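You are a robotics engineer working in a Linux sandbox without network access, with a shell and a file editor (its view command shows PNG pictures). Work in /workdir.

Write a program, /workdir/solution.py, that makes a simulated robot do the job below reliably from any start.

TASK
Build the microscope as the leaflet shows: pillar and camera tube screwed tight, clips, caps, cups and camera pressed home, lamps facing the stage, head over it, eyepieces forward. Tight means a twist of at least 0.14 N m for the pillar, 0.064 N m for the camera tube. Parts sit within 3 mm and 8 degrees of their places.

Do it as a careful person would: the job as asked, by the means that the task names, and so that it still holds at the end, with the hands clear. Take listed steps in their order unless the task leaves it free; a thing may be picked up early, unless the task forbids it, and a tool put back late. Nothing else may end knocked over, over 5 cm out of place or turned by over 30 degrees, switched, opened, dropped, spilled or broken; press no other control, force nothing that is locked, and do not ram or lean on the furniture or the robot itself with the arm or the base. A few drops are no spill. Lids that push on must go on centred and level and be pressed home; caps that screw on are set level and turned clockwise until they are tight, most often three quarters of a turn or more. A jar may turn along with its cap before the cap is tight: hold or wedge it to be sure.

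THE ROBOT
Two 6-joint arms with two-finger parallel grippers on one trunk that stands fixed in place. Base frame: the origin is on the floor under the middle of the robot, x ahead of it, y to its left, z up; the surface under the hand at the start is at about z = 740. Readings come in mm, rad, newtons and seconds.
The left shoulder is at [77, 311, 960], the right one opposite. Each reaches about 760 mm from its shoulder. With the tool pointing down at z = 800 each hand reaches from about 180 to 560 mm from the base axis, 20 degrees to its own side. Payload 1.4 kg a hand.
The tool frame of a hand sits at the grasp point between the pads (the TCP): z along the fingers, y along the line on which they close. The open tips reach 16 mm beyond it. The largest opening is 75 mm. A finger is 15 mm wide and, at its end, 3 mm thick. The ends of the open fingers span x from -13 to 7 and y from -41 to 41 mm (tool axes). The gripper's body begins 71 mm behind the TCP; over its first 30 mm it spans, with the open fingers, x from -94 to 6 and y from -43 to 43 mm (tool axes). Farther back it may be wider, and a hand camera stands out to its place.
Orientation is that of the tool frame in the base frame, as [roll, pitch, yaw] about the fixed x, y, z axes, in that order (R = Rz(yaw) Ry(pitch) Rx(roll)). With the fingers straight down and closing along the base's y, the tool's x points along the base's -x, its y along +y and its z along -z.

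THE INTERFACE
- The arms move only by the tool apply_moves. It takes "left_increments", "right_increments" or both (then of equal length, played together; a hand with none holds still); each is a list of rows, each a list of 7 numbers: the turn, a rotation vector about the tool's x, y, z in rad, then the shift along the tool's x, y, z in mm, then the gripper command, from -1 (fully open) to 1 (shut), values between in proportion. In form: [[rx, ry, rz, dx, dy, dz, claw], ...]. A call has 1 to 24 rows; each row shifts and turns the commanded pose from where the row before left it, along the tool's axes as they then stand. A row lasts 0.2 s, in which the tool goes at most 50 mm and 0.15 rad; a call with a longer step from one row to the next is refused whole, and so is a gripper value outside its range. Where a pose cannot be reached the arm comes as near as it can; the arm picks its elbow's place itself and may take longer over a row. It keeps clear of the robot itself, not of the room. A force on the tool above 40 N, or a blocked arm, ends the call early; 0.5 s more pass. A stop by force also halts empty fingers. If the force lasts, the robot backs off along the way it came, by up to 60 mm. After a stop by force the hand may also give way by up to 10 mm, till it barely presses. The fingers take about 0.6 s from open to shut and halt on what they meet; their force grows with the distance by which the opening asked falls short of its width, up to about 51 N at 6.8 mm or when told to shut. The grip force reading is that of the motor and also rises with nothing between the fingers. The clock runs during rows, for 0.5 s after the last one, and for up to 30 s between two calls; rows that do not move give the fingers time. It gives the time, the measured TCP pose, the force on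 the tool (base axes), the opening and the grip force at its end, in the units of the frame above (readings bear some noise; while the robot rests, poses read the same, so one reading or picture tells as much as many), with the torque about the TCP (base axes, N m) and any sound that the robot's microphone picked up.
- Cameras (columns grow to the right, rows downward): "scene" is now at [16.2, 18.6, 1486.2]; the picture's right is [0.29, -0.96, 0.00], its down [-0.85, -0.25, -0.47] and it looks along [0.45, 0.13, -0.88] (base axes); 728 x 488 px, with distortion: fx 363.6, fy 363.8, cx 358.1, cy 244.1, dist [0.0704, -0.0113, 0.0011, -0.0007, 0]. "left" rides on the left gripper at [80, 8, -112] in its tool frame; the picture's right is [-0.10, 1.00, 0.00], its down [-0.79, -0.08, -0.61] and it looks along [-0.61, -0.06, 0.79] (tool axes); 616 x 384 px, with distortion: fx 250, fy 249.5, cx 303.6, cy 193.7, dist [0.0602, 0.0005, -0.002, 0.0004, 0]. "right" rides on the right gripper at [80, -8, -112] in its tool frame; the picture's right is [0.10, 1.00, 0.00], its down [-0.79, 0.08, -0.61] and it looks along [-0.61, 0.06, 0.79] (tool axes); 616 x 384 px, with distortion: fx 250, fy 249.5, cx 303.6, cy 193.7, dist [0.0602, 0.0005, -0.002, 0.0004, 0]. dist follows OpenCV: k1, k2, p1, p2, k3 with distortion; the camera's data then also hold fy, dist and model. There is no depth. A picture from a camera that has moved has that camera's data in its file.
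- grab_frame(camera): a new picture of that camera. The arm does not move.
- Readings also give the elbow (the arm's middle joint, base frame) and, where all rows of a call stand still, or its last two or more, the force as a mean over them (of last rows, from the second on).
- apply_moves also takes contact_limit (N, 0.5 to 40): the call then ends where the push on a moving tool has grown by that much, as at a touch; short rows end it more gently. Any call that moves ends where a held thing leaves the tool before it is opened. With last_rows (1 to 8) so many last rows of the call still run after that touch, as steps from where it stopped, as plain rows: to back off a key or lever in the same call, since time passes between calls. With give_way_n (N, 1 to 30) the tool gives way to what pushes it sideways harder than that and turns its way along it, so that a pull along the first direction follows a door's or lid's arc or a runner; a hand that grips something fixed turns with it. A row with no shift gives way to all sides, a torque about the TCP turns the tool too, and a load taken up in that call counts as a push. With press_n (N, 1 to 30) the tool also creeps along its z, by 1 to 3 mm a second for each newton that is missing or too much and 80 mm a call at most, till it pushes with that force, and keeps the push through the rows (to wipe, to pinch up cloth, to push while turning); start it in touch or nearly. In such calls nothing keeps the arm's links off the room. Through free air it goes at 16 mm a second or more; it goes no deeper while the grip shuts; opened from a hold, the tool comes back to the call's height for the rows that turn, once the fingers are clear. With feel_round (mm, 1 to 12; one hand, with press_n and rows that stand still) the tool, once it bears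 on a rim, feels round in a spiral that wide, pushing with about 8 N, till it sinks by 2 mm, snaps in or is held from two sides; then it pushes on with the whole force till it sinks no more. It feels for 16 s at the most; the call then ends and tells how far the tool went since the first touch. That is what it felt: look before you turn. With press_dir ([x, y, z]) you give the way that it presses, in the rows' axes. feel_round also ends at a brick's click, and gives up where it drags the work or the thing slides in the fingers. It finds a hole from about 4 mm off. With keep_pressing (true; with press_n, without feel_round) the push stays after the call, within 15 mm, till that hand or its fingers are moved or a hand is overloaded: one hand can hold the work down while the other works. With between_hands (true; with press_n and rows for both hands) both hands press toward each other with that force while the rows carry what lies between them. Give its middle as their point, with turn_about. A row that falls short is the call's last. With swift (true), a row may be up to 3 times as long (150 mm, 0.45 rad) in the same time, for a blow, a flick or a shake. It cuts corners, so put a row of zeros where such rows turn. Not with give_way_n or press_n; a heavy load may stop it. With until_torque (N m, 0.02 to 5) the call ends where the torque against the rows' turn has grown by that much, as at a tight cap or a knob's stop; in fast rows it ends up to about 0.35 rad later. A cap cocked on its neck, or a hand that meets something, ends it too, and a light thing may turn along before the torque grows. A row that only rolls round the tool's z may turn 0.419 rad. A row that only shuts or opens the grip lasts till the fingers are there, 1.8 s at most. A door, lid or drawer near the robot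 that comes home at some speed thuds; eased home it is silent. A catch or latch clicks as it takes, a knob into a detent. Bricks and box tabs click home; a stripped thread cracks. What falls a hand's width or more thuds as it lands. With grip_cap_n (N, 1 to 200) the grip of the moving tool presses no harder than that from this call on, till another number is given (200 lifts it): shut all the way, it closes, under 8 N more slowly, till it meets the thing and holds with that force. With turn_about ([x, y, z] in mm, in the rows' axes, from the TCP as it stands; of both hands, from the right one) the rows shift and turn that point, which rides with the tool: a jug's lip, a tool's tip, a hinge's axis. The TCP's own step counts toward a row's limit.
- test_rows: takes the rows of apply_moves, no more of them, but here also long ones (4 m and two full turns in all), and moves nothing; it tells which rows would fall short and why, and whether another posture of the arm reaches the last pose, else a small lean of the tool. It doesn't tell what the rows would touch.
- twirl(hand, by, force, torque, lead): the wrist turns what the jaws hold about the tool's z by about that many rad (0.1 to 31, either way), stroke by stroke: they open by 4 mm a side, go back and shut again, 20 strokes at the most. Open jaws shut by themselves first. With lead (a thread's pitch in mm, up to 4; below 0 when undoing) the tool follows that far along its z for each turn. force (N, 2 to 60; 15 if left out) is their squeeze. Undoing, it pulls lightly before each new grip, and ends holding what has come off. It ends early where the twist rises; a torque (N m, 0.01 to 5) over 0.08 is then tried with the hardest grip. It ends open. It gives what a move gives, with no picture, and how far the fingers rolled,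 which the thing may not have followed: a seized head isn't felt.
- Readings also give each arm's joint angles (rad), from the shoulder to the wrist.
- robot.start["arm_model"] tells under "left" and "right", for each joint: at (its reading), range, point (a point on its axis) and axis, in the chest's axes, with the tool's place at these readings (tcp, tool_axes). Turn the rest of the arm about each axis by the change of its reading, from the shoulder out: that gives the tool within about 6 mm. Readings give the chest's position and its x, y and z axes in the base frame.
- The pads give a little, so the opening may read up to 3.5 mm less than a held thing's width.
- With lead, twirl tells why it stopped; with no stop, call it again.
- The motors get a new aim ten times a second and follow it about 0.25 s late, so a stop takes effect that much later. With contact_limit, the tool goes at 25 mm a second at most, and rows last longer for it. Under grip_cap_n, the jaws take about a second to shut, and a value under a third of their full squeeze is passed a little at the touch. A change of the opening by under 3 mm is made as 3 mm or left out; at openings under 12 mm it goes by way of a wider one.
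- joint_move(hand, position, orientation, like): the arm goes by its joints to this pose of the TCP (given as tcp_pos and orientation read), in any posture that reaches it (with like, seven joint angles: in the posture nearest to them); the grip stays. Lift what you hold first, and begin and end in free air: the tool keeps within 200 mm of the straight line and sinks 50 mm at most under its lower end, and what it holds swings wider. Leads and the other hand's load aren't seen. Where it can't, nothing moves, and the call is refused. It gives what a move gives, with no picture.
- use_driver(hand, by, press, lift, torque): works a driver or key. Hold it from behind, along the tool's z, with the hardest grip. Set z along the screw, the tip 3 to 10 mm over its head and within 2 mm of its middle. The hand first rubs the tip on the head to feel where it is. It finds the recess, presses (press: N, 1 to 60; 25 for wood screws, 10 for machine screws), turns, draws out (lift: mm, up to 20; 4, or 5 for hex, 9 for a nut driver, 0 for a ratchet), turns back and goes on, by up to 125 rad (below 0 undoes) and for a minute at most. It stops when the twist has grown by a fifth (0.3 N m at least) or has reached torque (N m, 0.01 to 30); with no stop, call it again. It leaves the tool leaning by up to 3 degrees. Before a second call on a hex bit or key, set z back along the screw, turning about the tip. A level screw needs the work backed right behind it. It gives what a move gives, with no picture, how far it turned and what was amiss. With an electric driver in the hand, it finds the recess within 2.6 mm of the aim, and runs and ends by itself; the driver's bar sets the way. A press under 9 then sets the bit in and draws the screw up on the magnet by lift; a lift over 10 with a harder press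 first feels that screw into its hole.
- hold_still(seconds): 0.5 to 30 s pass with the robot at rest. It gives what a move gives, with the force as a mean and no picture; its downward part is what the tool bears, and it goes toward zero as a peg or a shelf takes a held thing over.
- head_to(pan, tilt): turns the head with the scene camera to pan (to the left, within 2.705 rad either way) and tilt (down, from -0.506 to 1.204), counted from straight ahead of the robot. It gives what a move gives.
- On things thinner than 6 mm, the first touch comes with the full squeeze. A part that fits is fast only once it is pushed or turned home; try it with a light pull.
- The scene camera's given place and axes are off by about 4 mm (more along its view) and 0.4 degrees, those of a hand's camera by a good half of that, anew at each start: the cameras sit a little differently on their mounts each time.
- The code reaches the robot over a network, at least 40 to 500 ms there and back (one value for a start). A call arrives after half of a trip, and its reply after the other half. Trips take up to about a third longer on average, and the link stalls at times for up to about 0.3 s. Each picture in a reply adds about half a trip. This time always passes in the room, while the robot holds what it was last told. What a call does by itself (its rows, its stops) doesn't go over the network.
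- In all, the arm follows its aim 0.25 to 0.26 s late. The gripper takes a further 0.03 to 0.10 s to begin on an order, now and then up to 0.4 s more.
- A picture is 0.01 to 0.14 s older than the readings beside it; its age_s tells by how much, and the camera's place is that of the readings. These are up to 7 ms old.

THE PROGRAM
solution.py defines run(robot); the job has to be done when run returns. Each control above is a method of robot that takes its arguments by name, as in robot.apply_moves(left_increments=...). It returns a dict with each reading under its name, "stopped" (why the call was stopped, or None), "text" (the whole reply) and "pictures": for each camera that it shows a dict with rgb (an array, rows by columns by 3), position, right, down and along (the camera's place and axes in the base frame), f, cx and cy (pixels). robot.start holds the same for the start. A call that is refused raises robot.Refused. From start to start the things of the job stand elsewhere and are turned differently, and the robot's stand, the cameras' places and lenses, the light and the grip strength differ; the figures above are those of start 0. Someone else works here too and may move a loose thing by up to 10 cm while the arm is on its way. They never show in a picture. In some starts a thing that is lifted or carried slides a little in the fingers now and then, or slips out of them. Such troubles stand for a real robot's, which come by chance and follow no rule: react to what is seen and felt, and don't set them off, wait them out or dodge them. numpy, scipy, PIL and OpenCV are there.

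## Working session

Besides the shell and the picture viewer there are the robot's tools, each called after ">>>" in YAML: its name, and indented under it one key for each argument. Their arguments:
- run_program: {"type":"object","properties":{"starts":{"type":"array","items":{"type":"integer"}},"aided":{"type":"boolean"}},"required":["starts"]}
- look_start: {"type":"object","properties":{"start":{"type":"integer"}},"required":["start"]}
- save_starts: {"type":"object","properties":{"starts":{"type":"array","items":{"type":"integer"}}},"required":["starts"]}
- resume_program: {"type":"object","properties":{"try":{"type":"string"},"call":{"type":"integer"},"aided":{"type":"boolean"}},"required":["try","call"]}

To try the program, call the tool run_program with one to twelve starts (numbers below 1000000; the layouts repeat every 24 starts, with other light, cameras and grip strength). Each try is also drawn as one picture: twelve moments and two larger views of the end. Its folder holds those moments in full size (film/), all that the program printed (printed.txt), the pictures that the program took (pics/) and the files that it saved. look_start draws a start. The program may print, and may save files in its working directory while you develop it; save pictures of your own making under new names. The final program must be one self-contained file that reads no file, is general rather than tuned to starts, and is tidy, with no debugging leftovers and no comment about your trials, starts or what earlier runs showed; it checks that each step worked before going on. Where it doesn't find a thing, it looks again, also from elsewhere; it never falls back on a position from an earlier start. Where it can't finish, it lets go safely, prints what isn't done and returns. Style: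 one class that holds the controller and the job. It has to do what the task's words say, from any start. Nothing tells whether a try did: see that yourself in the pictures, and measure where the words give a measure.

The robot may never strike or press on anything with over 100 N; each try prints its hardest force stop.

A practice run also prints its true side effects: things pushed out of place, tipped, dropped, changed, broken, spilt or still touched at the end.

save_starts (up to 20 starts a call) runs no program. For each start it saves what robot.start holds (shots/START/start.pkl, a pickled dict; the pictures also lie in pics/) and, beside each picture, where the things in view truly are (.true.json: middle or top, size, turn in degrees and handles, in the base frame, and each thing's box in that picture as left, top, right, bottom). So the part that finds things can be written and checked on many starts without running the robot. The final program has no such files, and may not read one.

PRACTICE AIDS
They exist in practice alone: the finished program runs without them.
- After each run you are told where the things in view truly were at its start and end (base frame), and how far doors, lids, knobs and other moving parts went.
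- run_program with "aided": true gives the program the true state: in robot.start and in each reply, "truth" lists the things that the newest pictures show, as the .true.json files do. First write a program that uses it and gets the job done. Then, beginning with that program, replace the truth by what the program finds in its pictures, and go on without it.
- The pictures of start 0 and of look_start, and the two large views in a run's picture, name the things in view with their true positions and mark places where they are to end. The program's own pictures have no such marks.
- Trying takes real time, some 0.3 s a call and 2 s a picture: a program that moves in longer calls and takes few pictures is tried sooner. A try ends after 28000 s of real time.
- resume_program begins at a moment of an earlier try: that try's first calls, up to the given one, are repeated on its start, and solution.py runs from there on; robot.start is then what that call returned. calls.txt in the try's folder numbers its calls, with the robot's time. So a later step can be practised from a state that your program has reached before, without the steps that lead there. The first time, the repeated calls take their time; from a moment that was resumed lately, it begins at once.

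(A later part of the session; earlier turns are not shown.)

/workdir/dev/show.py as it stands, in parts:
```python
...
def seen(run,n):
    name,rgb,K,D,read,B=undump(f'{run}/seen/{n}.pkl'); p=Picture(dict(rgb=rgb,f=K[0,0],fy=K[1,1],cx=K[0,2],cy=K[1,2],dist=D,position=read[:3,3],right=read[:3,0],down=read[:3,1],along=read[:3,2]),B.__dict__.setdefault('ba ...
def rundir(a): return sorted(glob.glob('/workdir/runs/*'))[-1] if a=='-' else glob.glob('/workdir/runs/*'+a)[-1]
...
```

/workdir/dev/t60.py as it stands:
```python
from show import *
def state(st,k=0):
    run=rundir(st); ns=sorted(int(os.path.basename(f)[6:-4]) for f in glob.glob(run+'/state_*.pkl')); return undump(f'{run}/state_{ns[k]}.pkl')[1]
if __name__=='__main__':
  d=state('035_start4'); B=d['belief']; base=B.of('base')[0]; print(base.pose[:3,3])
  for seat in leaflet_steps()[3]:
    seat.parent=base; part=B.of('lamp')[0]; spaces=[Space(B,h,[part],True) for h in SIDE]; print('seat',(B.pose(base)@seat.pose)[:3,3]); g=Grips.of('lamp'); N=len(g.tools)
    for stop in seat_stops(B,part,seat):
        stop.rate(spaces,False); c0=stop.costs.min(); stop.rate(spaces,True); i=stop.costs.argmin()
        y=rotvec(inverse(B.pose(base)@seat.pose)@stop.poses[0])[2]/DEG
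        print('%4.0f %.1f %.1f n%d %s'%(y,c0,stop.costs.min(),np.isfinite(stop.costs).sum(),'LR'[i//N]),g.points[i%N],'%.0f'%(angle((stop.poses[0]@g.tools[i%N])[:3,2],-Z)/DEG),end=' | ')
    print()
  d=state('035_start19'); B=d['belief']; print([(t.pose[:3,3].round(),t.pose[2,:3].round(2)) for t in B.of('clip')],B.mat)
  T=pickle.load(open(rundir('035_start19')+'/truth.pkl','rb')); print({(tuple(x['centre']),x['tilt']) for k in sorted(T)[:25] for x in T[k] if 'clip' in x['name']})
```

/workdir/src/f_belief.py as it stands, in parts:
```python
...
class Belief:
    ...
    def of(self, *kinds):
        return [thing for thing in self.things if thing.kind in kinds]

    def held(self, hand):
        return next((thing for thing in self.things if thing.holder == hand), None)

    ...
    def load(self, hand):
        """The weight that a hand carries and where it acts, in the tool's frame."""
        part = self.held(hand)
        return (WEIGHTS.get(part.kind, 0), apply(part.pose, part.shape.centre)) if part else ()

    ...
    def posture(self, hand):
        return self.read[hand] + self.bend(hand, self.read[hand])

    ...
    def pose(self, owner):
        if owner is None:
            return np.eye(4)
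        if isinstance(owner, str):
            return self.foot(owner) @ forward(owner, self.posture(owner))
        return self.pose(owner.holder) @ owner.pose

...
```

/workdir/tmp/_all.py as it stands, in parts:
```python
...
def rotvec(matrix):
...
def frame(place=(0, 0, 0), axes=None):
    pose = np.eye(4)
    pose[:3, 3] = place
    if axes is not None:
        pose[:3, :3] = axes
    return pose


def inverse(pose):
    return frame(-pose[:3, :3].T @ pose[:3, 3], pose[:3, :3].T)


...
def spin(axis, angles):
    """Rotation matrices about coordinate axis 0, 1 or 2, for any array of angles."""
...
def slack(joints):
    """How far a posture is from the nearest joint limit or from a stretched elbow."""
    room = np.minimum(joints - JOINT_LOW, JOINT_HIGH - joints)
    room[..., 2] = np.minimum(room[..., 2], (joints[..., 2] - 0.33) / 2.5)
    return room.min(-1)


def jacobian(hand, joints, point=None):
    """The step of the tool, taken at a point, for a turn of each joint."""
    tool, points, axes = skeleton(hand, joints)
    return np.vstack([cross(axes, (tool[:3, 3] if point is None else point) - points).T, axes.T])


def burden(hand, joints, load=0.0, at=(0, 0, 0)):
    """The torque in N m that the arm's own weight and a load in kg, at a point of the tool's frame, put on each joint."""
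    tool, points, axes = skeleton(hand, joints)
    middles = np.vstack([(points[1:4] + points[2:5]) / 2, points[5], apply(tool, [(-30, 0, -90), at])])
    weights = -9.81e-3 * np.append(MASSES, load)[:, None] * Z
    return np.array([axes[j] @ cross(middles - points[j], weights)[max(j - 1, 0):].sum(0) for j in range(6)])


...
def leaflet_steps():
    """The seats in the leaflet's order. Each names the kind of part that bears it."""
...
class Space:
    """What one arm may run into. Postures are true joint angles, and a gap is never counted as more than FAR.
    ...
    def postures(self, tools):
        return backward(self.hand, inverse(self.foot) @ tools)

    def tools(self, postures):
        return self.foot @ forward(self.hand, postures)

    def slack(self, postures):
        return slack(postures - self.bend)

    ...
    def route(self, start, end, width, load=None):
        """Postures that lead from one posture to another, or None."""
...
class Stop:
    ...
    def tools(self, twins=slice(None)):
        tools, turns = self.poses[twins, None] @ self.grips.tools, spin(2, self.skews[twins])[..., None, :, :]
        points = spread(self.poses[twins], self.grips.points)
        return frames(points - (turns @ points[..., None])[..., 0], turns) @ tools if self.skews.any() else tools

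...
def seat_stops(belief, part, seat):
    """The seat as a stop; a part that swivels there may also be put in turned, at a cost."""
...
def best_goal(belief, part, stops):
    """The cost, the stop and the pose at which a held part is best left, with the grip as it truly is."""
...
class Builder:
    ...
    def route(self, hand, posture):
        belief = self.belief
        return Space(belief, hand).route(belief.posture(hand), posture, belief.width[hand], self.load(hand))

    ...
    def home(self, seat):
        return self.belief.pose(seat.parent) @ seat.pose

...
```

View /workdir/tmp/m.png

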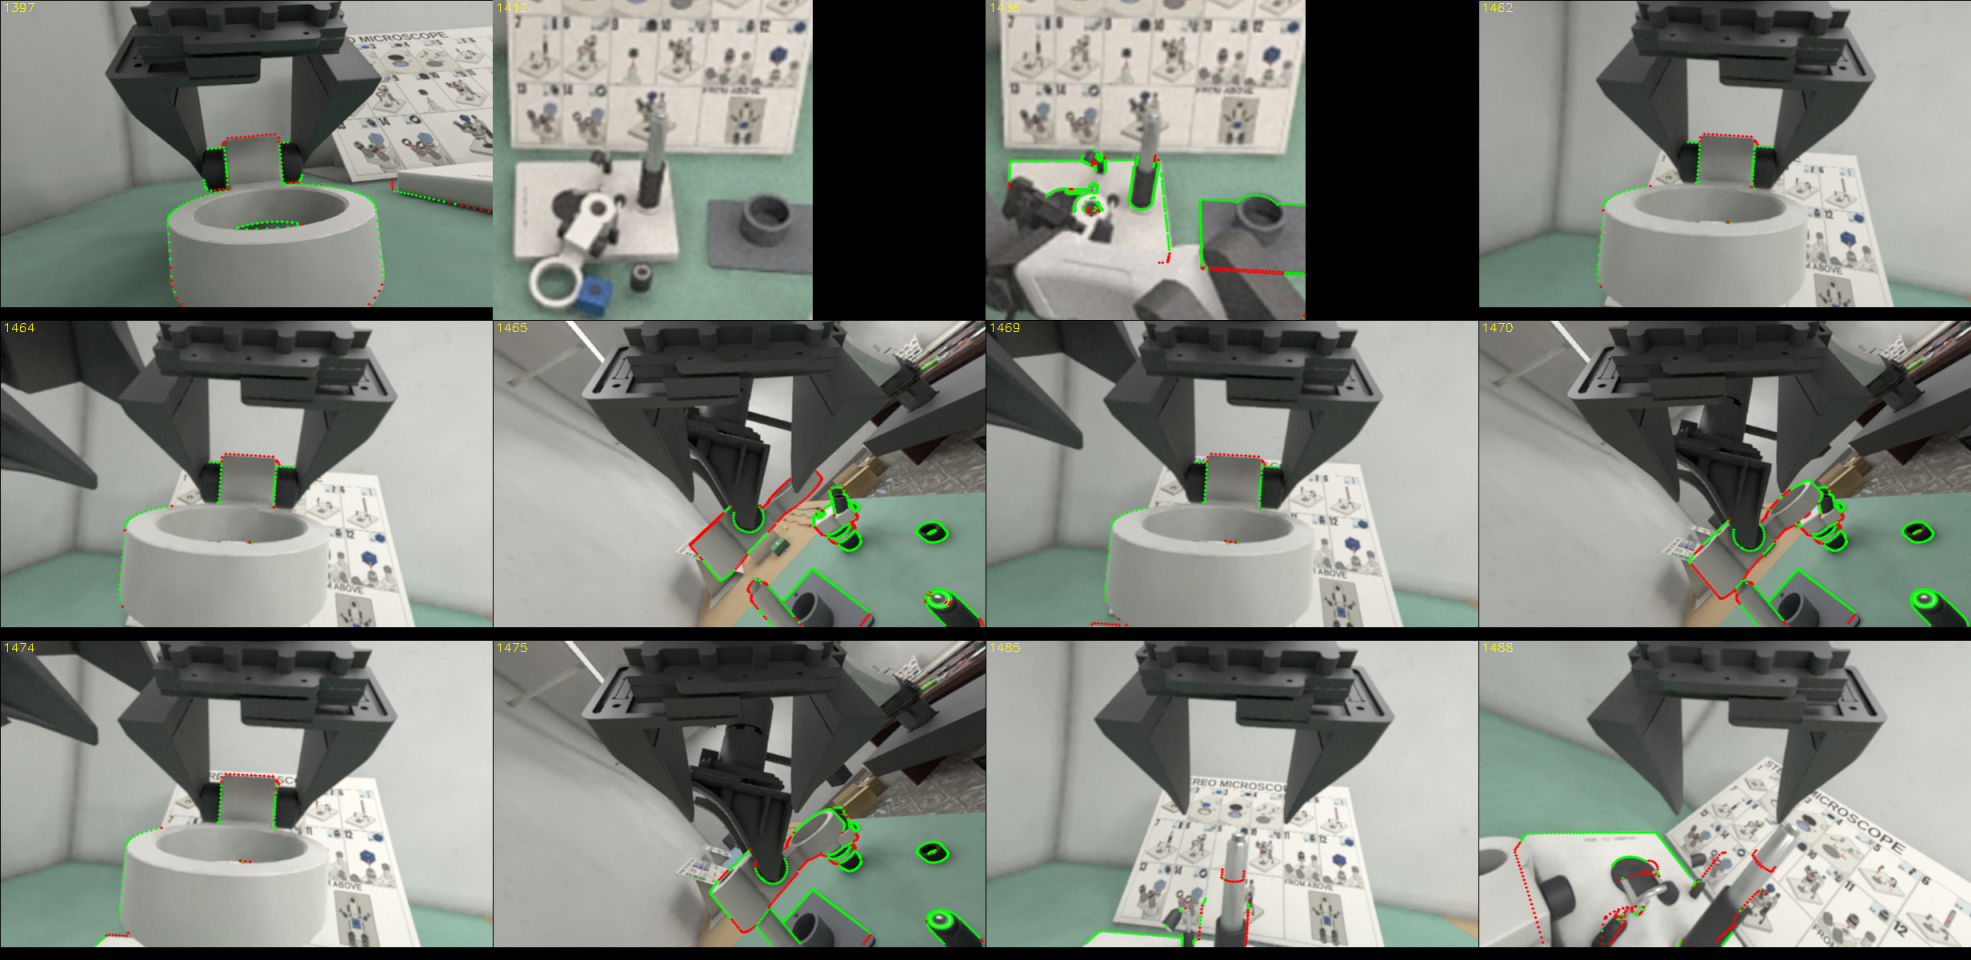

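```bash
cd /workdir/dev; sed -n 1396,1408p ../runs/048_start196/calls.txt; ls ../runs/048_start196/film; grep -n "MASS\|mass" ../src/c_parts.py ../src/f_belief.py | head; cat > t86.py <<'EOF'
from t60 import *
run=rundir('048_start196'); name,p,B=seen(run,1397); a=B.held('left'); print(B.load('left'), B.read, B.width)
seat=leaflet_steps()[6][0]; print(seat.kind); seat.parent=B.of('pillar')[0]
c,stop,goal=best_goal(B,a,seat_stops(B,a,seat)); home=B.pose(seat.parent)@seat.pose; yaw=rotvec(inverse(home)@goal)[2]; print(c,yaw/DEG)
T=home@frame((seat.entry+28)*Z,spin(2,yaw))@inverse(a.pose); sp=Space(B,'left'); q=sp.postures(T); print(T[:3,3],q,sp.slack(q))
for dz in (0,seat.entry,seat.entry+12): print(dz,sp.postures(home@frame(dz*Z,spin(2,yaw))@inverse(a.pose)))
r=sp.route(B.posture('left'),q,64,(a.shape,a.pose)); print(B.posture('left'),*r,sep='\n')
lead=lambda q:(burden('left',q)-burden('left',q,*B.load('left')))*SAG
for x in r: print(sp.tools(x)[:3,3],lead(x)*1e3,np.linalg.norm(jacobian('left',x)[3:]@lead(x)))
EOF
python t86.py; grep -h "STOP" ../runs/04[458]*/log.txt | cut -d: -f2 | cut -c1-50 | sort | uniq -c; grep -H "force on the tool passed\|was blocked" ../runs/04[458]*/log.txt | grep STOP | cut -c9-100
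```

```text
1396 2359.4 s apply_moves
1397 2359.5 s grab_frame
1398 2360.4 s joint_move
1399 2366.3 s apply_moves
1400 2367.4 s apply_moves
1401 2369.2 s apply_moves
1402 2370.9 s apply_moves
1403 2373.1 s apply_moves
1404 2374.1 s joint_move
1405 2374.8 s apply_moves
1406 2376.2 s apply_moves
1407 2377.6 s apply_moves
1408 2379.7 s apply_moves
00_0s.png
01_790s.png
02_1641s.png
03_2409s.png
04_2622s.png
05_2809s.png
06_3148s.png
07_3305s.png
08_3416s.png
09_3544s.png
10_3571s.png
11_3642s.png
(0.34, array([ 7.87,  0.01, 10.69])) {'left': array([-0.04,  0.94,  1.45, -0.23,  0.01,  0.04]), 'right': array([-0.01, -0.7 ,  1.62,  0.34, -0.03,  0.02])} {'left': 64.0, 'right': 35.5}
arm
4.3797936994760835 45.000000000000036
[632.63 -26.68 989.87] [-0.5   1.16  0.21  0.85  0.16  0.13] -0.05840872974229469
0 [-0.5   1.02  0.99  0.25  0.16  0.13]
88 [-0.5   1.02  0.63  0.6   0.16  0.13]
100 [-0.5   1.05  0.52  0.68  0.16  0.13]
[-0.04  0.97  1.43 -0.14 -0.01  0.01]
[-0.5   1.16  0.21  0.85  0.16  0.13]
[ 633.43  -27.26 1000.74] [  0.   -27.25 -16.47 -55.61   4.53   0.03] 0.09943668281176753
      2  the arm was blocked (hand on something outside); 
      2  the arm was blocked; the commanded pose is now th
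      1  the force on the tool changed by as much as was a
      7  the force on the tool passed its limit at 40 N (t
      9  the held thing left the tool; the commanded pose 
044_start148/log.txt:   STOP 349 stopped in row 8 (left hand): the arm was blocked (hand on 
044_start148/log.txt:   STOP 350 stopped in row 8 (left hand): the arm was blocked (hand on 
044_start165/log.txt:   STOP 1464 stopped in row 16 (right hand): the force on the tool pass
045_start168/log.txt:   STOP 517 stopped in row 1 (left hand): the force on the tool passed 
045_start181/log.txt:   STOP 227 stopped in row 5 (left hand): the force on the tool passed 
048_start196/log.txt:   STOP 1399 stopped in row 24 (left hand): the arm was blocked; the co
048_start196/log.txt:   STOP 1400 stopped in row 3 (left hand): the force on the tool passed
048_start196/log.txt:   STOP 1401 stopped in row 7 (left hand): the force on the tool passed
048_start196/log.txt:   STOP 1402 stopped in row 6 (left hand): the force on the tool passed
048_start196/log.txt:   STOP 1405 stopped in row 2 (left hand): the force on the tool passed
048_start196/log.txt:   STOP 1482 stopped in row 3 (right hand): the arm was blocked; the co
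```

```bash
cd /workdir; cat src/m_job.py
```

```text
    # ------------------------------------------------------------ taking and leaving parts

    def grasp(self, part, leg, squeeze=None):
        """Takes a part with a leg's grip, after a close look at it and at what lies round it."""
        belief, hand, width = self.belief, leg.hand, min(leg.width + leg.spare, 75)
        self.park(OTHER[hand])
        self.prepare(hand, width)
        self.tried = belief.pose(part) @ leg.take
        self.go(hand, belief.pose(part) @ leg.take @ frame(-35 * Z))
        self.review(hand, part)
        flush = part.kind == "clip" and apply(self.tried, CORNERS)[:, 2].min() < TABLE + 2
        for back in (29, 22, 14, 6, 0):
            tool, space = belief.pose(part) @ leg.take, Space(belief, hand)
            tight = back and min(space.clearance(space.postures(tool @ frame(min(8 - back, -4) * Z)), width)) < 5.5
            target, loose = tool @ frame(-back * Z), tool[:3, 2] if back > 6 else None
            if (flush or leg.weak) and not back:
                loose = unit(self.fall(hand, tool[:3, 3]))
                target = shifted(tool, -2 * loose)
            if back == 14 and not tight:
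                self.slide(hand, target)
            elif tight or back < 14:
                tolerance = 1.5 if tight else 2.5 if back else 1.0 if part.shape.radius < 32 or part.kind in ("plate", "lamp") else 2.0
                miss = self.settle(hand, target, None, loose, tolerance)
                if np.linalg.norm(miss[:3]) > 5 + 0.5 * back + flush + 3 * leg.weak:
                    raise Trouble(f"something is in the way at the {part.kind}")
            if back == 14:
                self.review(hand, part, wide=False)
        if flush or leg.weak:
            corner = min(apply(belief.pose(hand), CORNERS), key=lambda corner: corner[2])
            level = TABLE - 0.5 if flush else apply(tool, CORNERS)[:, 2].min() - 1.5
            self.dip(hand, corner, Z, max(corner[2] - level, 0.1))
        width = self.shut(hand, squeeze or (12 if leg.weak else SQUEEZE.get(part.kind, 50)))
        self.note("grasp", part.kind, miss, width, leg.width)
        if not -4.5 - 10 * (part.kind == "cup") < width - leg.width < max(0.05 * leg.width - 0.4, 0.1):
            self.let_go(hand, leg.width + leg.spare - width)
            if part.seat is None:
                self.lose(part)
            raise Trouble(f"the {part.kind} is not in the grip")

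    def hold(self, part, leg):
        """From now on a part rides with the hand whose fingers have shut on it and lined it up."""
        belief, hand = self.belief, leg.hand
        belief.hand_over(part, hand)
        part.pose = turned(part.pose, swing(part.pose[:3, :3] @ leg.grip[:3, 1], Y), apply(part.pose, leg.point))
        part.pose = shifted(part.pose, -apply(part.pose, leg.point)[1] * Y)
        part.pinched, self.gripped = leg.point, belief.width[hand]
        belief.loosen(part, belief.in_grip(part, (0.6, 20, 0.6), (20, 2, 20)))
        slopes = both(belief.pose(hand)).T @ belief.between(part, hand, apply(belief.pose(part), leg.point))
        belief.constrain(slopes[[1, 3, 5]], np.zeros(3), np.array([0.3, 0.012, 0.012]))
        belief.loosen(part, belief.in_grip(part, 0, 0, 5))

    def pick_up(self, part, leg):
        self.grasp(part, leg)
        self.hold(part, leg)
        self.slide(leg.hand, shifted(self.belief.pose(leg.hand), leg.start.out))
        self.check_hold(part)

    def check_hold(self, part, *others, wide=False):
        """Sees that a part is still in the hand and how it sits there, and that these other things have not moved."""
        hand = part.holder
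        share = self.review(hand, part, *others, wide=wide)
        self.note("held", share, self.belief.width[hand])
        if self.belief.width[hand] < 0.5 * self.gripped:
            raise Trouble(f"the {part.kind} has slipped out")

    def let_go(self, hand, spare):
        """Takes back any pull or push, opens the fingers and draws them back."""
        read = self.belief.read[hand]
        if (np.abs(backward(hand, self.aim[hand]) - read) > 2 * self.friction(hand, read) + 0.01).any():
            self.relax(hand)
        self.open(hand, self.belief.width[hand] + spare + 1)
        self.back_off(hand, 35)

    def set_down(self, part, goal):
        belief, hand = self.belief, part.holder
        self.go(hand, shifted(goal, (22 + 12 * self.heavy(hand)) * Z) @ inverse(part.pose))
        self.check_hold(part, wide=True)
        self.slide(hand, shifted(goal, 5 * Z) @ inverse(part.pose))
        self.settle(hand, shifted(goal, 3 * Z) @ inverse(part.pose), tolerance=2)
        low = apply(belief.pose(part), part.shape.cloud)
        low = low[low[:, 2].argmin()]
        self.dip(hand, low, Z, low[2] - apply(goal, part.shape.cloud)[:, 2].min() + 0.5)
        pose = belief.pose(part)
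        self.note("down", difference(pose, goal))
        belief.hand_over(part, None)
        belief.pin(part, frame([*pose[:2, 3], goal[2, 3]], goal[:3, :3]), np.zeros((6, 6)))
        belief.loosen(part, doubt((2.5, 2.5, 0.4), (1.5, 1.5, 5)))
        self.let_go(hand, 8 + 11 * (part.kind == "cup"))
        self.review(hand, part, wide=False)

    def put_aside(self, part, *clear):
        """Lays a held part on a free place of the mat, well away from the points to keep clear."""
        belief = self.belief
        goal = best_goal(belief, part, table_stops(belief, part, clear))[2]
        if goal is not None:
            return self.set_down(part, goal)
        goal = best_goal(belief, part, last_resorts(belief, part))[2]
        if goal is None:
            raise Trouble(f"there is no place to lay the {part.kind} down")
        self.set_down(part, goal)
        self.lose(part)
        raise Trouble(f"the {part.kind} could not be laid down flat")

    def drag(self, part, leg):
        """Slides the head to a better place if a leg only gets it by an end or askew. Tells whether it has.

        The hand bears about half of its weight meanwhile, so that it neither swings in the grip nor tips over."""
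        belief, hand = self.belief, leg.hand
        poor = part.kind == "head" and (leg.width < 50 or not np.allclose(leg.take, leg.grip))
        path = best_drag(belief, part, leg) if poor else None
        if path is None:
            return False
        self.grasp(part, leg)
        pinch, step = apply(belief.pose(hand) @ inverse(leg.grip), leg.point), (path[-1] - path[0])[:3, 3] * [1, 1, 0]
        self.bear(hand, [path[0], *path, path[-1]], pinch, 3.2 * Z + 2 * step / (np.linalg.norm(step) + 5))
        self.bear(hand, path[[-1] * 3], pinch + step, np.zeros(3))
        pose = belief.pose(hand) @ inverse(leg.grip)
        self.note("dragged to", difference(belief.pose(hand), path[-1]), step, self.spy_on(part))
        axes = spin(2, rotvec(pose @ inverse(part.pose))[2]) @ part.pose[:3, :3]
        belief.place(part, frame([*pose[:2, 3], part.pose[2, 3]], axes), doubt((4, 4, 1), (1, 1, 5)))
        self.let_go(hand, leg.spare)
        self.review(hand, part, wide=False)
        return True

    def make_room(self, part, things):
        """Moves the first of these things that a hand can take away from a part. Tells whether there was one."""
        spot = apply(self.belief.pose(part), part.shape.middle)
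        for thing in things:
            _, legs = plan(self.belief, thing, table_stops(self.belief, thing, [spot]))
            self.note("room", thing.kind, len(legs))
            if legs:
                self.pick_up(thing, legs[0])
                self.put_aside(thing, spot)
                return True
        return False

    # ------------------------------------------------------------ putting parts in

    def home(self, seat):
        return self.belief.pose(seat.parent) @ seat.pose

    def tip(self, part):
        return apply(self.belief.pose(part), part.shape.low[2] * Z)

    def offset(self, part, seat):
        """Where a part's lower end is against where it is when home, in the seat's axes."""
        return apply(inverse(self.home(seat)), self.tip(part)) - part.shape.low[2] * Z

    def yaw(self, part, seat, folds=None):
        """By how much a part is turned from the way it has to face in its seat."""
        axes, folds = (inverse(self.home(seat)) @ self.belief.pose(part))[:3, :3], folds or (4 if part.kind == "camera" else 1)
        return wrap(folds * math.atan2(axes[1, 0] - axes[0, 1], axes[0, 0] + axes[1, 1])) / folds

    def tool_for(self, part, seat, offset, yaw=None):
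        """The tool's pose that puts a held part square to its seat, by this offset in the seat's axes from home."""
        yaw = self.yaw(part, seat, 1) if yaw is None else yaw
        return self.home(seat) @ frame(offset, spin(2, yaw)) @ inverse(part.pose)

    def watch(self, part, seat, eyes, slides=True):
        """Sees with these cameras how a held part stands to its seat."""
        views, seen, bearer = [], [], seat.parent
        while bearer.seat and bearer.kind not in SWIVELS:
            bearer = bearer.holder
        for eye in eyes:
            shares = self.look(eye, seat.parent, but=part)
            seen += [shares[seat.parent], shares[bearer]]
            views.append(self.view)
        if slides and views:
            self.check_grip(part, views)
        shares = [self.fit(part, None, view) for view in views]
        views and self.note("watch", shares, seen, self.offset(part, seat), self.spy_on(part))
        if max((share for share in seen if share is not None), default=1) < 0.3:
            raise Trouble(f"the {seat.parent.kind} is not seen where it was")

    def sights(self, hand, point, axis):
        """The line of sight of a hand's camera to a point, and that line laid square to an axis."""
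        sight = unit(point - apply(self.belief.pose(hand), [80, 0, -112]))
        return [sight, unit(sight - sight @ axis * axis)]

    def witness(self, hand, seat):
        """Brings the other hand's camera to see a seat's mouth from the side. Gives the cameras that see it."""
        home = self.home(seat)
        mouth, axis = apply(home, (SHAPES[seat.kind].low[2] + seat.entry) * Z), home[:3, 2]
        avoid = [axis, *self.sights(hand, mouth, axis)[:1 + (seat.kind in ("clip", "lamp"))]]
        targets = [mouth + up * axis + 6 * side for up in (1, 8, 16) for side in (X, Y, -X, -Y)]
        return [hand] if self.vantage(OTHER[hand], targets, 160, (15, 50), avoid) is None else [hand, OTHER[hand]]

    def poise(self, part, seat, spot, yaw):
        """Holds a part where a dip of the shoulder takes it to this spot at its seat's mouth."""
        hand, home = part.holder, self.home(seat)
        fall = self.fall(hand, self.tip(part))
        offset = np.append(spot, seat.entry) + 3.2 * (fall @ home[:3, :3]) / (fall @ home[:3, 2])
        miss = self.settle(hand, self.tool_for(part, seat, offset, yaw), apply(home, offset + part.shape.low[2] * Z),
                           unit(fall), 0.55 * seat.catch)
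        self.note("poised", spot, miss)
        if np.linalg.norm(miss[:3]) > 5 + seat.catch:
            raise Trouble(f"something is in the way of the {part.kind}")

    def push(self, part, seat, forces):
        """Pushes a held part toward its seat with one force after another. Gives how far it still is from home."""
        tool = self.tool_for(part, seat, self.offset(part, seat) * Z)
        self.bear(part.holder, [tool] * len(forces), self.tip(part), -np.outer(forces, self.home(seat)[:3, 2]))
        self.note("push", max(forces), self.offset(part, seat), np.array(self.reply[part.holder + "_wrist_force"]))
        return self.offset(part, seat)[2]

    def show(self, clip, seat, yaw):
        """Sees from the side how a clip sits in the grip, well over its seat or else nearer to the other hand.
        Close to the deck, its bright metal is lost against the white."""
        belief, hand, over = self.belief, clip.holder, self.tool_for(clip, seat, (seat.entry + 55) * Z, yaw)
        for share in (0, 0.4, 0.8):
            space = Space(belief, hand)
            posture = space.postures(shifted(over, share * ([400, 0, over[2, 3] + 40] - over[:3, 3])))
            if space.slack(posture) < 0.05 or min(space.clearance(posture, belief.width[hand], self.load(hand))) < 15:
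                continue
            self.travel(hand, posture)
            pin = [self.tip(clip) + up * Z + 3 * side for up in (0, 4, 8) for side in (X, Y, -X, -Y)]
            if self.vantage(OTHER[hand], pin, 135 + 25 * share, (8, 50), [Z, *self.sights(hand, pin[0], Z)], dark=True) is not None:
                self.check_hold(clip, seat.parent)
                belief.loosen(clip, belief.in_grip(clip, (1, 0.1, 1), (0.3, 6, 0.3), 4))
                self.watch(clip, seat, [OTHER[hand], hand])
                return self.park(OTHER[hand])

    def hover(self, part, seat, yaw):
        """Brings a held part to just over its seat. Gives the cameras that see it there."""
        hand = part.holder
        if part.kind == "clip":
            self.show(part, seat, yaw)
        self.go(hand, self.tool_for(part, seat, (seat.entry + 14 + 14 * self.heavy(hand)) * Z, yaw))
        self.check_hold(part, seat.parent)
        eyes = self.witness(hand, seat)
        if self.heavy(hand):
            self.watch(part, seat, eyes)
            self.settle(hand, self.tool_for(part, seat, (seat.entry + 17) * Z, yaw), tolerance=3)
        self.slide(hand, self.tool_for(part, seat, (seat.entry + 7) * Z, yaw), 4)
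        return eyes

    def enter(self, part, seat, yaw):
        """Brings a held part into the mouth of its seat, trying spot after spot round where it is seen. Gives its yaw."""
        hand, axis, misses = part.holder, self.home(seat)[:3, 2], np.zeros((0, 2))
        self.tried, swings = self.tool_for(part, seat, 0 * Z, yaw), seat.on not in ("base", "pillar")
        eyes = self.hover(part, seat, yaw)
        for count in range(9):
            if count == 4 and part.kind == "clip":
                self.park(OTHER[hand])
                eyes, misses = self.hover(part, seat, yaw), misses[:1]
            before = self.offset(part, seat)
            self.watch(part, seat, eyes if count % 2 == 0 else eyes[:swings], slides=part.kind != "clip")
            if part.kind in SWIVELS and abs(wrap(self.yaw(part, seat) - yaw)) > 12 * DEG:
                yaw = self.yaw(part, seat)
            misses += (self.offset(part, seat) - before)[:2] * (not swings)
            spot = likeliest(misses, seat.catch)
            self.poise(part, seat, spot, yaw)
            self.dip(hand, self.tip(part), axis, self.offset(part, seat)[2] - seat.entry + min(seat.free, 2.8))
            landed = self.offset(part, seat)[:2]
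            self.note("dipped", seat.entry, self.offset(part, seat))
            if seat.drop:
                self.watch(part, seat, eyes, slides=False)
                if count > 1 or np.linalg.norm(self.offset(part, seat)[:2]) < 0.8:
                    return yaw
            else:
                misses = np.vstack([misses, np.linspace(landed, spot, 1 + int(np.linalg.norm(landed - spot) / (1.5 * seat.catch)))])
< truncated lines 263-543 >
        return abs(rotvec(inverse(pose) @ bearer.pose)[2])

    def screw(self, part, seat):
        """Turns a part clockwise, stroke by stroke, till the pads slip on it or its bearer turns along with it,
        at a twist well above the one asked for."""
        belief, thread, firm = self.belief, SCREWS[part.kind], 0
        leg, share = self.take_to_turn(part, (-200 * DEG, 0), thread.squeeze)
        hand, start, pivot = leg.hand, belief.pose(part) @ leg.take, belief.pose(part) @ frame(leg.point[2] * Z)
        centre = pivot[:3, 3]
        while True:
            stroke = -min(share * 200 * DEG, max((thread.turns - 0.1 - part.turns) * 2 * math.pi, thread.last))
            arc, twists = self.arc(belief.pose(hand), pivot, stroke), []
            for half in (arc[:len(arc) // 2], arc[len(arc) // 2:]):
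                self.bear(hand, [belief.pose(hand), *half, half[-1], half[-1]], pivot[:3, 3], -thread.press * pivot[:3, 2])
                twists.append(-self.twist(hand, pivot))
            self.bear(hand, [belief.pose(hand)] * 2, pivot[:3, 3], np.zeros(3))
            self.open(hand, leg.width + max(leg.spare, 10))
            part.turns -= stroke / (2 * math.pi)
            part.pose = seat.pose @ frame(max(thread.turns - part.turns, 0) * thread.lead * Z)
            dragged = self.dragged(hand, seat.parent, stroke) if seat.parent.kind in SWIVELS else 0
            firm = firm + 1 if np.mean(twists) > thread.twist else 0
            self.note("twist", twists, part.turns, self.spy(hand))
            seat.fast = (dragged > 15 * DEG or firm >= thread.strokes) and part.turns > 0.7 * thread.turns
            if seat.fast or dragged > 15 * DEG or part.turns > thread.turns + 2.5:
                break
            pivot = belief.pose(part) @ frame(leg.point[2] * Z)
            tool = shifted(start, pivot[:3, 3] - centre)
            self.follow(hand, [self.reading(hand, pose) for pose in self.arc(tool, pivot, stroke)[::3][::-1]], 45)
            self.settle(hand, tool, tolerance=2)
            self.shut(hand, thread.squeeze)
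        self.seat_down(part, seat, 0 if seat.fast else 2)
        self.let_go(hand, 0)
        self.confirm(part, seat, hand)
        if not seat.fast:
            raise Trouble(f"the {part.kind} does not get tight")

    def askew(self, part, goal=0.0):
        """By how much a seated part has to turn to get the goal's yaw, and the arm under a head to stand over the stage."""
        bearer = part.seat.parent
        return np.array([wrap(goal - self.yaw(part, part.seat)), -self.yaw(bearer, bearer.seat) if part.kind == "head" else 0])

    def square(self, part, goal, leeway):
        """Whether a seated part has the goal's yaw, within so many times what is allowed."""
        return (np.abs(self.askew(part, goal)) < leeway * np.array([ASKEW[part.kind], ASKEW["arm"]]) + 0.15 * abs(goal)).all()

    def swivel(self, part, goal=0.0):
        """Turns a seated part till it has the goal's yaw. The head takes the arm that bears it along to its place."""
        for count in range(8):
            if self.square(part, goal, max(1, 0.75 + 0.2 * count)):
                return
            turns = self.askew(part, goal)
            leg, share = self.take_to_turn(part, turns)
            self.steer(part, leg.hand, self.askew(part, goal) if share == 1 else share * turns)
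            self.let_go(leg.hand, leg.spare)
            self.confirm(part, part.seat, leg.hand)
        raise Trouble(f"the {part.kind} does not face the right way")

    def fasten(self, clip, seat):
        """Turns a clip in its hole till its blade is seen to lie over the plate, and presses it home.
        One that is home has to be drawn up a little before it turns."""
        hand = max(SIDE, key=lambda hand: SIDE[hand] * self.tip(clip)[1])
        for count in range(7):
            square, turns = self.square(clip, 0, 1 + 0.06 * count), self.askew(clip)
            if square and seat.fast and clip.sure:
                return
            if square and seat.fast:
                self.park(OTHER[hand])
                self.vantage(hand, self.tip(clip) + 12 * Z, 150, (40, 80))
                self.confirm(clip, seat, hand)
            elif square and clip.sure and (count > 1 or len(self.belief.failed) > 2):
                self.stamp(clip, seat)
            else:
                leg, share = self.take_to_turn(clip, turns)
                hand, self.snapped = leg.hand, seat.fast
                try:
                    self.aim_blade(clip, hand, self.askew(clip) if share == 1 else share * turns)
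                    if not self.snapped and self.square(clip, 0, 1) and (clip.sure or count > 2):
                        self.lean_on(seat, hand, self.belief.pose(hand), self.tip(clip))
                    self.let_go(hand, leg.spare)
                finally:
                    seat.fast = self.snapped
                    self.seat_down(clip, seat, 0 if seat.fast else 1.5)
                self.confirm(clip, seat, hand)
        raise Trouble("the clip does not lie over the plate")

    def aim_blade(self, clip, hand, turns):
        """Turns a seated clip that a hand grips, and then by what its blade is seen to lack if that is little."""
        if self.snapped:
            self.dip(hand, self.tip(clip), Z, -1.5)
        for _ in range(3):
            if abs(turns[0]) > 2 * DEG:
                self.steer(clip, hand, turns)
            self.look(hand, clip.holder, but=clip)
            clip.sure, turns = self.bearing(clip) or clip.sure, self.askew(clip)
            if not 2.5 * DEG < abs(turns[0]) < 20 * DEG:
                break

    def steer(self, part, hand, turns):
        """Turns a seated part that a hand grips, and its bearer, by these angles."""
        belief, tool, axis = self.belief, self.belief.pose(hand), self.belief.pose(part)[:3, 2]
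        origin, pivot = belief.pose(part)[:3, 3], belief.pose(part.holder)[:3, 3]
        inside, done, aim = apply(inverse(tool), origin), np.zeros(2), np.zeros(2)
        for _ in range(4):
            aim += turns - done
            shares = np.linspace(0, 1, math.ceil(np.abs((aim - done) * [1, 3]).max() / 0.125) + 2)
            path = [swung(belief, part, done + share * (aim - done)) @ tool for share in (*shares, 1)]
            self.bear(hand, path, apply(belief.pose(hand), inside), -0.5 * axis)
            radii = [(point - pivot) * [1, 1, 0] for point in (origin, apply(belief.pose(hand), inside))]
            done[1] = swing(*radii)[2] if turns[1] else 0
            done[0] = rotvec(belief.pose(hand) @ inverse(tool)) @ axis - done[1]
            self.note("swivel", np.degrees(turns), np.degrees(done), self.twist(hand, belief.pose(part)))
            if (np.abs(turns - done) < 0.4 * np.array([ASKEW[part.kind], ASKEW["arm"]])).all():
                break
        self.bear(hand, [belief.pose(hand)] * 2, origin, np.zeros(3))
        self.unsettle(part, 2 + abs(done[0]) / DEG / 15, done[0])
        self.unsettle(part.holder, 1, done[1])

    def present(self, part, seat, most):
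        """Turns the head for the time being, if that brings the cost of filling a seat on it under the most allowed."""
        belief, head = self.belief, self.belief.of("head")[0]
        pose = head.pose
        for yaw in np.array([30, -30, 60, -60]) * DEG if most > 4 and seat.on in ("head", "tube", "eyepiece") else ():
            head.pose = about_z(head.seat.pose, yaw)
            cost = plan(belief, part, seat_stops(belief, part, seat))[0]
            head.pose = pose
            if cost < most:
                self.swivel(head, yaw)
                return True
        return False

    # ------------------------------------------------------------ the job

    def recover(self):
        """Frees both hands after a step that has not worked."""
        belief = self.belief
        for hand in sorted(SIDE, key=lambda hand: belief.held(hand) is not None):
            part = belief.held(hand)
            if part and belief.width[hand] < 0.5 * self.gripped:
                self.trace(part, self.seat, hand)
            elif part:
                self.withdraw(hand, 25 * Z, 45 * Z)
                self.find_all()
                self.put_aside(part)
            if self.room(hand) < 10:
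                self.let_go(hand, 8 * (self.claw[hand] == 1))
            self.park(hand)

    def trace(self, part, seat, hand):
        """Sees whether a part that has left the fingers by the seat at hand has fallen into it. If not, it has to be looked for."""
        *aside, height = self.offset(part, seat)
        if seat.kind == part.kind and seat.part is None and math.hypot(*aside) < 25 + 0.5 * part.shape.radius and height < seat.entry + 60:
            self.seat_down(part, seat, 1.5 * bool(seat.fit))
            with contextlib.suppress(Trouble):
                self.let_go(hand, 10)
                if self.confirm(part, seat, hand) and (part.kind == "clip" or (self.fit(part) or 0) > 0.55):
                    if not lacks(self.belief, self.view.name, self.view.picture, part):
                        return
            self.unseat(part, seat)
        if not part.lost:
            self.lose(part)

    def clear(self):
        """Keeps at freeing the hands when something comes in between."""
        for count in range(6):
            for hand in filter(self.belief.held, SIDE) if count == 4 else ():
                self.abandon(hand)
            with contextlib.suppress(*self.setbacks):
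                return self.recover()

    def abandon(self, hand):
        """Lowers a part for which no place is found till it touches something, and lets it go there."""
        belief, part = self.belief, self.belief.held(hand)
        height = apply(belief.pose(part), part.shape.cloud)[:, 2].min() - TABLE
        path = [self.reading(hand, shifted(belief.pose(hand), -down * Z)) for down in np.linspace(0, height, 24)]
        with contextlib.suppress(*self.setbacks):
            self.play(hand, [read + self.lead(hand, read) for read in path], contact_limit=10)
        belief.hand_over(part, None)
        with contextlib.suppress(*self.setbacks):
            self.let_go(hand, 10)
        self.lose(part)

    def find_all(self):
        """Looks for lost things that have not been searched for since they went missing."""
        for everywhere in (False, True, True):
            if any(thing.lost and thing not in self.missing and (everywhere or thing.clues) for thing in self.belief.things):
                self.search(everywhere)
        self.missing = [thing for thing in self.belief.things if thing.lost]

    def fill(self, seat):
        """Gets one seat's part in, fast and facing the right way."""
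        belief = self.belief
        if any(map(belief.held, SIDE)):
            self.recover()
        self.find_all()
        if seat.part is None:
            if seat.parent.lost or all(part.lost or part.seat for part in belief.of(seat.kind)):
                self.search(True)
            parts = [part for part in belief.of(seat.kind) if not part.lost and part.seat is None]
            if seat.parent.lost or not parts:
                raise Trouble(f"the {seat.on if parts else seat.kind} is not found")
            self.bring(min(parts, key=lambda part: len(parts) > 1 and plan(belief, part, seat_stops(belief, part, seat))[0]), seat)
        if seat.fit is None and not seat.drop and self.offset(seat.part, seat)[2] > 2.5:
            self.hold(seat.part, self.take_to_turn(seat.part, (STEP, 0))[0])
            self.finish(seat.part, seat, None)
            raise Trouble(f"the {seat.kind} sticks on its way in")
        if seat.drop and not seat.fast:
            self.bed(seat.part, seat)
        if seat.kind == "clip":
            self.fasten(seat.part, seat)
        elif seat.kind in SWIVELS:
            self.swivel(seat.part)
        elif seat.fit and not seat.fast:
            (self.stamp if seat.fit == "press" else self.screw)(seat.part, seat)

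    def achieve(self, seat):
        """Tries to fill a seat, each time in another way. Gives what stood against it last, or None."""
        self.belief.failed.clear()
        self.seat = seat
        for _ in range(8):
            self.tried = seat.flaw = None
            try:
                return self.fill(seat)
            except self.setbacks as setback:
                self.note("TROUBLE", setback)
                seat.flaw = str(setback)
                self.belief.failed.append(NOWHERE if self.tried is None else self.tried)
            self.clear()
        return seat.flaw

    def inspect(self):
        """Sees from above and from both sides how the parts that swivel have come to stand."""
        belief = self.belief
        for hand in SIDE:
            self.park(OTHER[hand])
            for kind in ("head", "lamp"):
                part = max(belief.of(kind), key=lambda part: SIDE[hand] * belief.pose(part)[1, 3])
                self.unsettle(part, 2)
                if self.vantage(hand, apply(belief.pose(part), part.shape.middle), 200, (40, 80)) is not None:
                    self.look(hand)
                    if kind == "lamp" and self.bearing(part):
                        self.fit(part)
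        self.note("inspected", [(part.kind, self.yaw(part, part.seat) / DEG) for part in belief.of(*SWIVELS)])

    def square_up(self):
        """Turns back what the later steps have turned."""
        for _ in range(3):
            with contextlib.suppress(*self.setbacks):
                self.inspect()
            seats = [part.seat for part in self.belief.of("head", "lamp") if not self.square(part, 0, 1.1)]
            if None not in [self.achieve(seat) for seat in seats]:
                break
        for lamp in self.belief.of("lamp"):
            lamp.seat.flaw = None if self.square(lamp, 0, 2) else lamp.seat.flaw

    def build(self):
        """Does the leaflet's steps in their order."""
        self.survey()
        for step in self.steps:
            for i, seat in enumerate(step):
                bearers = [thing for thing in self.belief.of(seat.on) if thing.seat or seat.on == "base"]
                seat.parent = bearers[i % len(bearers)]
                self.achieve(seat)
                if seat.part is None:
                    return
            if step[0].kind == "tube":
                self.achieve(seat.parent.seat)
        self.square_up()

    def work(self):
        """Builds the microscope, clears the hands and tells what is not done."""
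        with contextlib.suppress(*self.setbacks):
            self.build()
        self.clear()
        undone = [seat for step in self.steps for seat in step if seat.flaw]
        for seat in undone:
            print(f"Not done: the {seat.kind} on the {seat.on}: {seat.flaw}.")
        if not undone:
            print("The microscope is built.")

    def note(self, *words):
        pass


def run(robot):
    Builder(robot).work()
```

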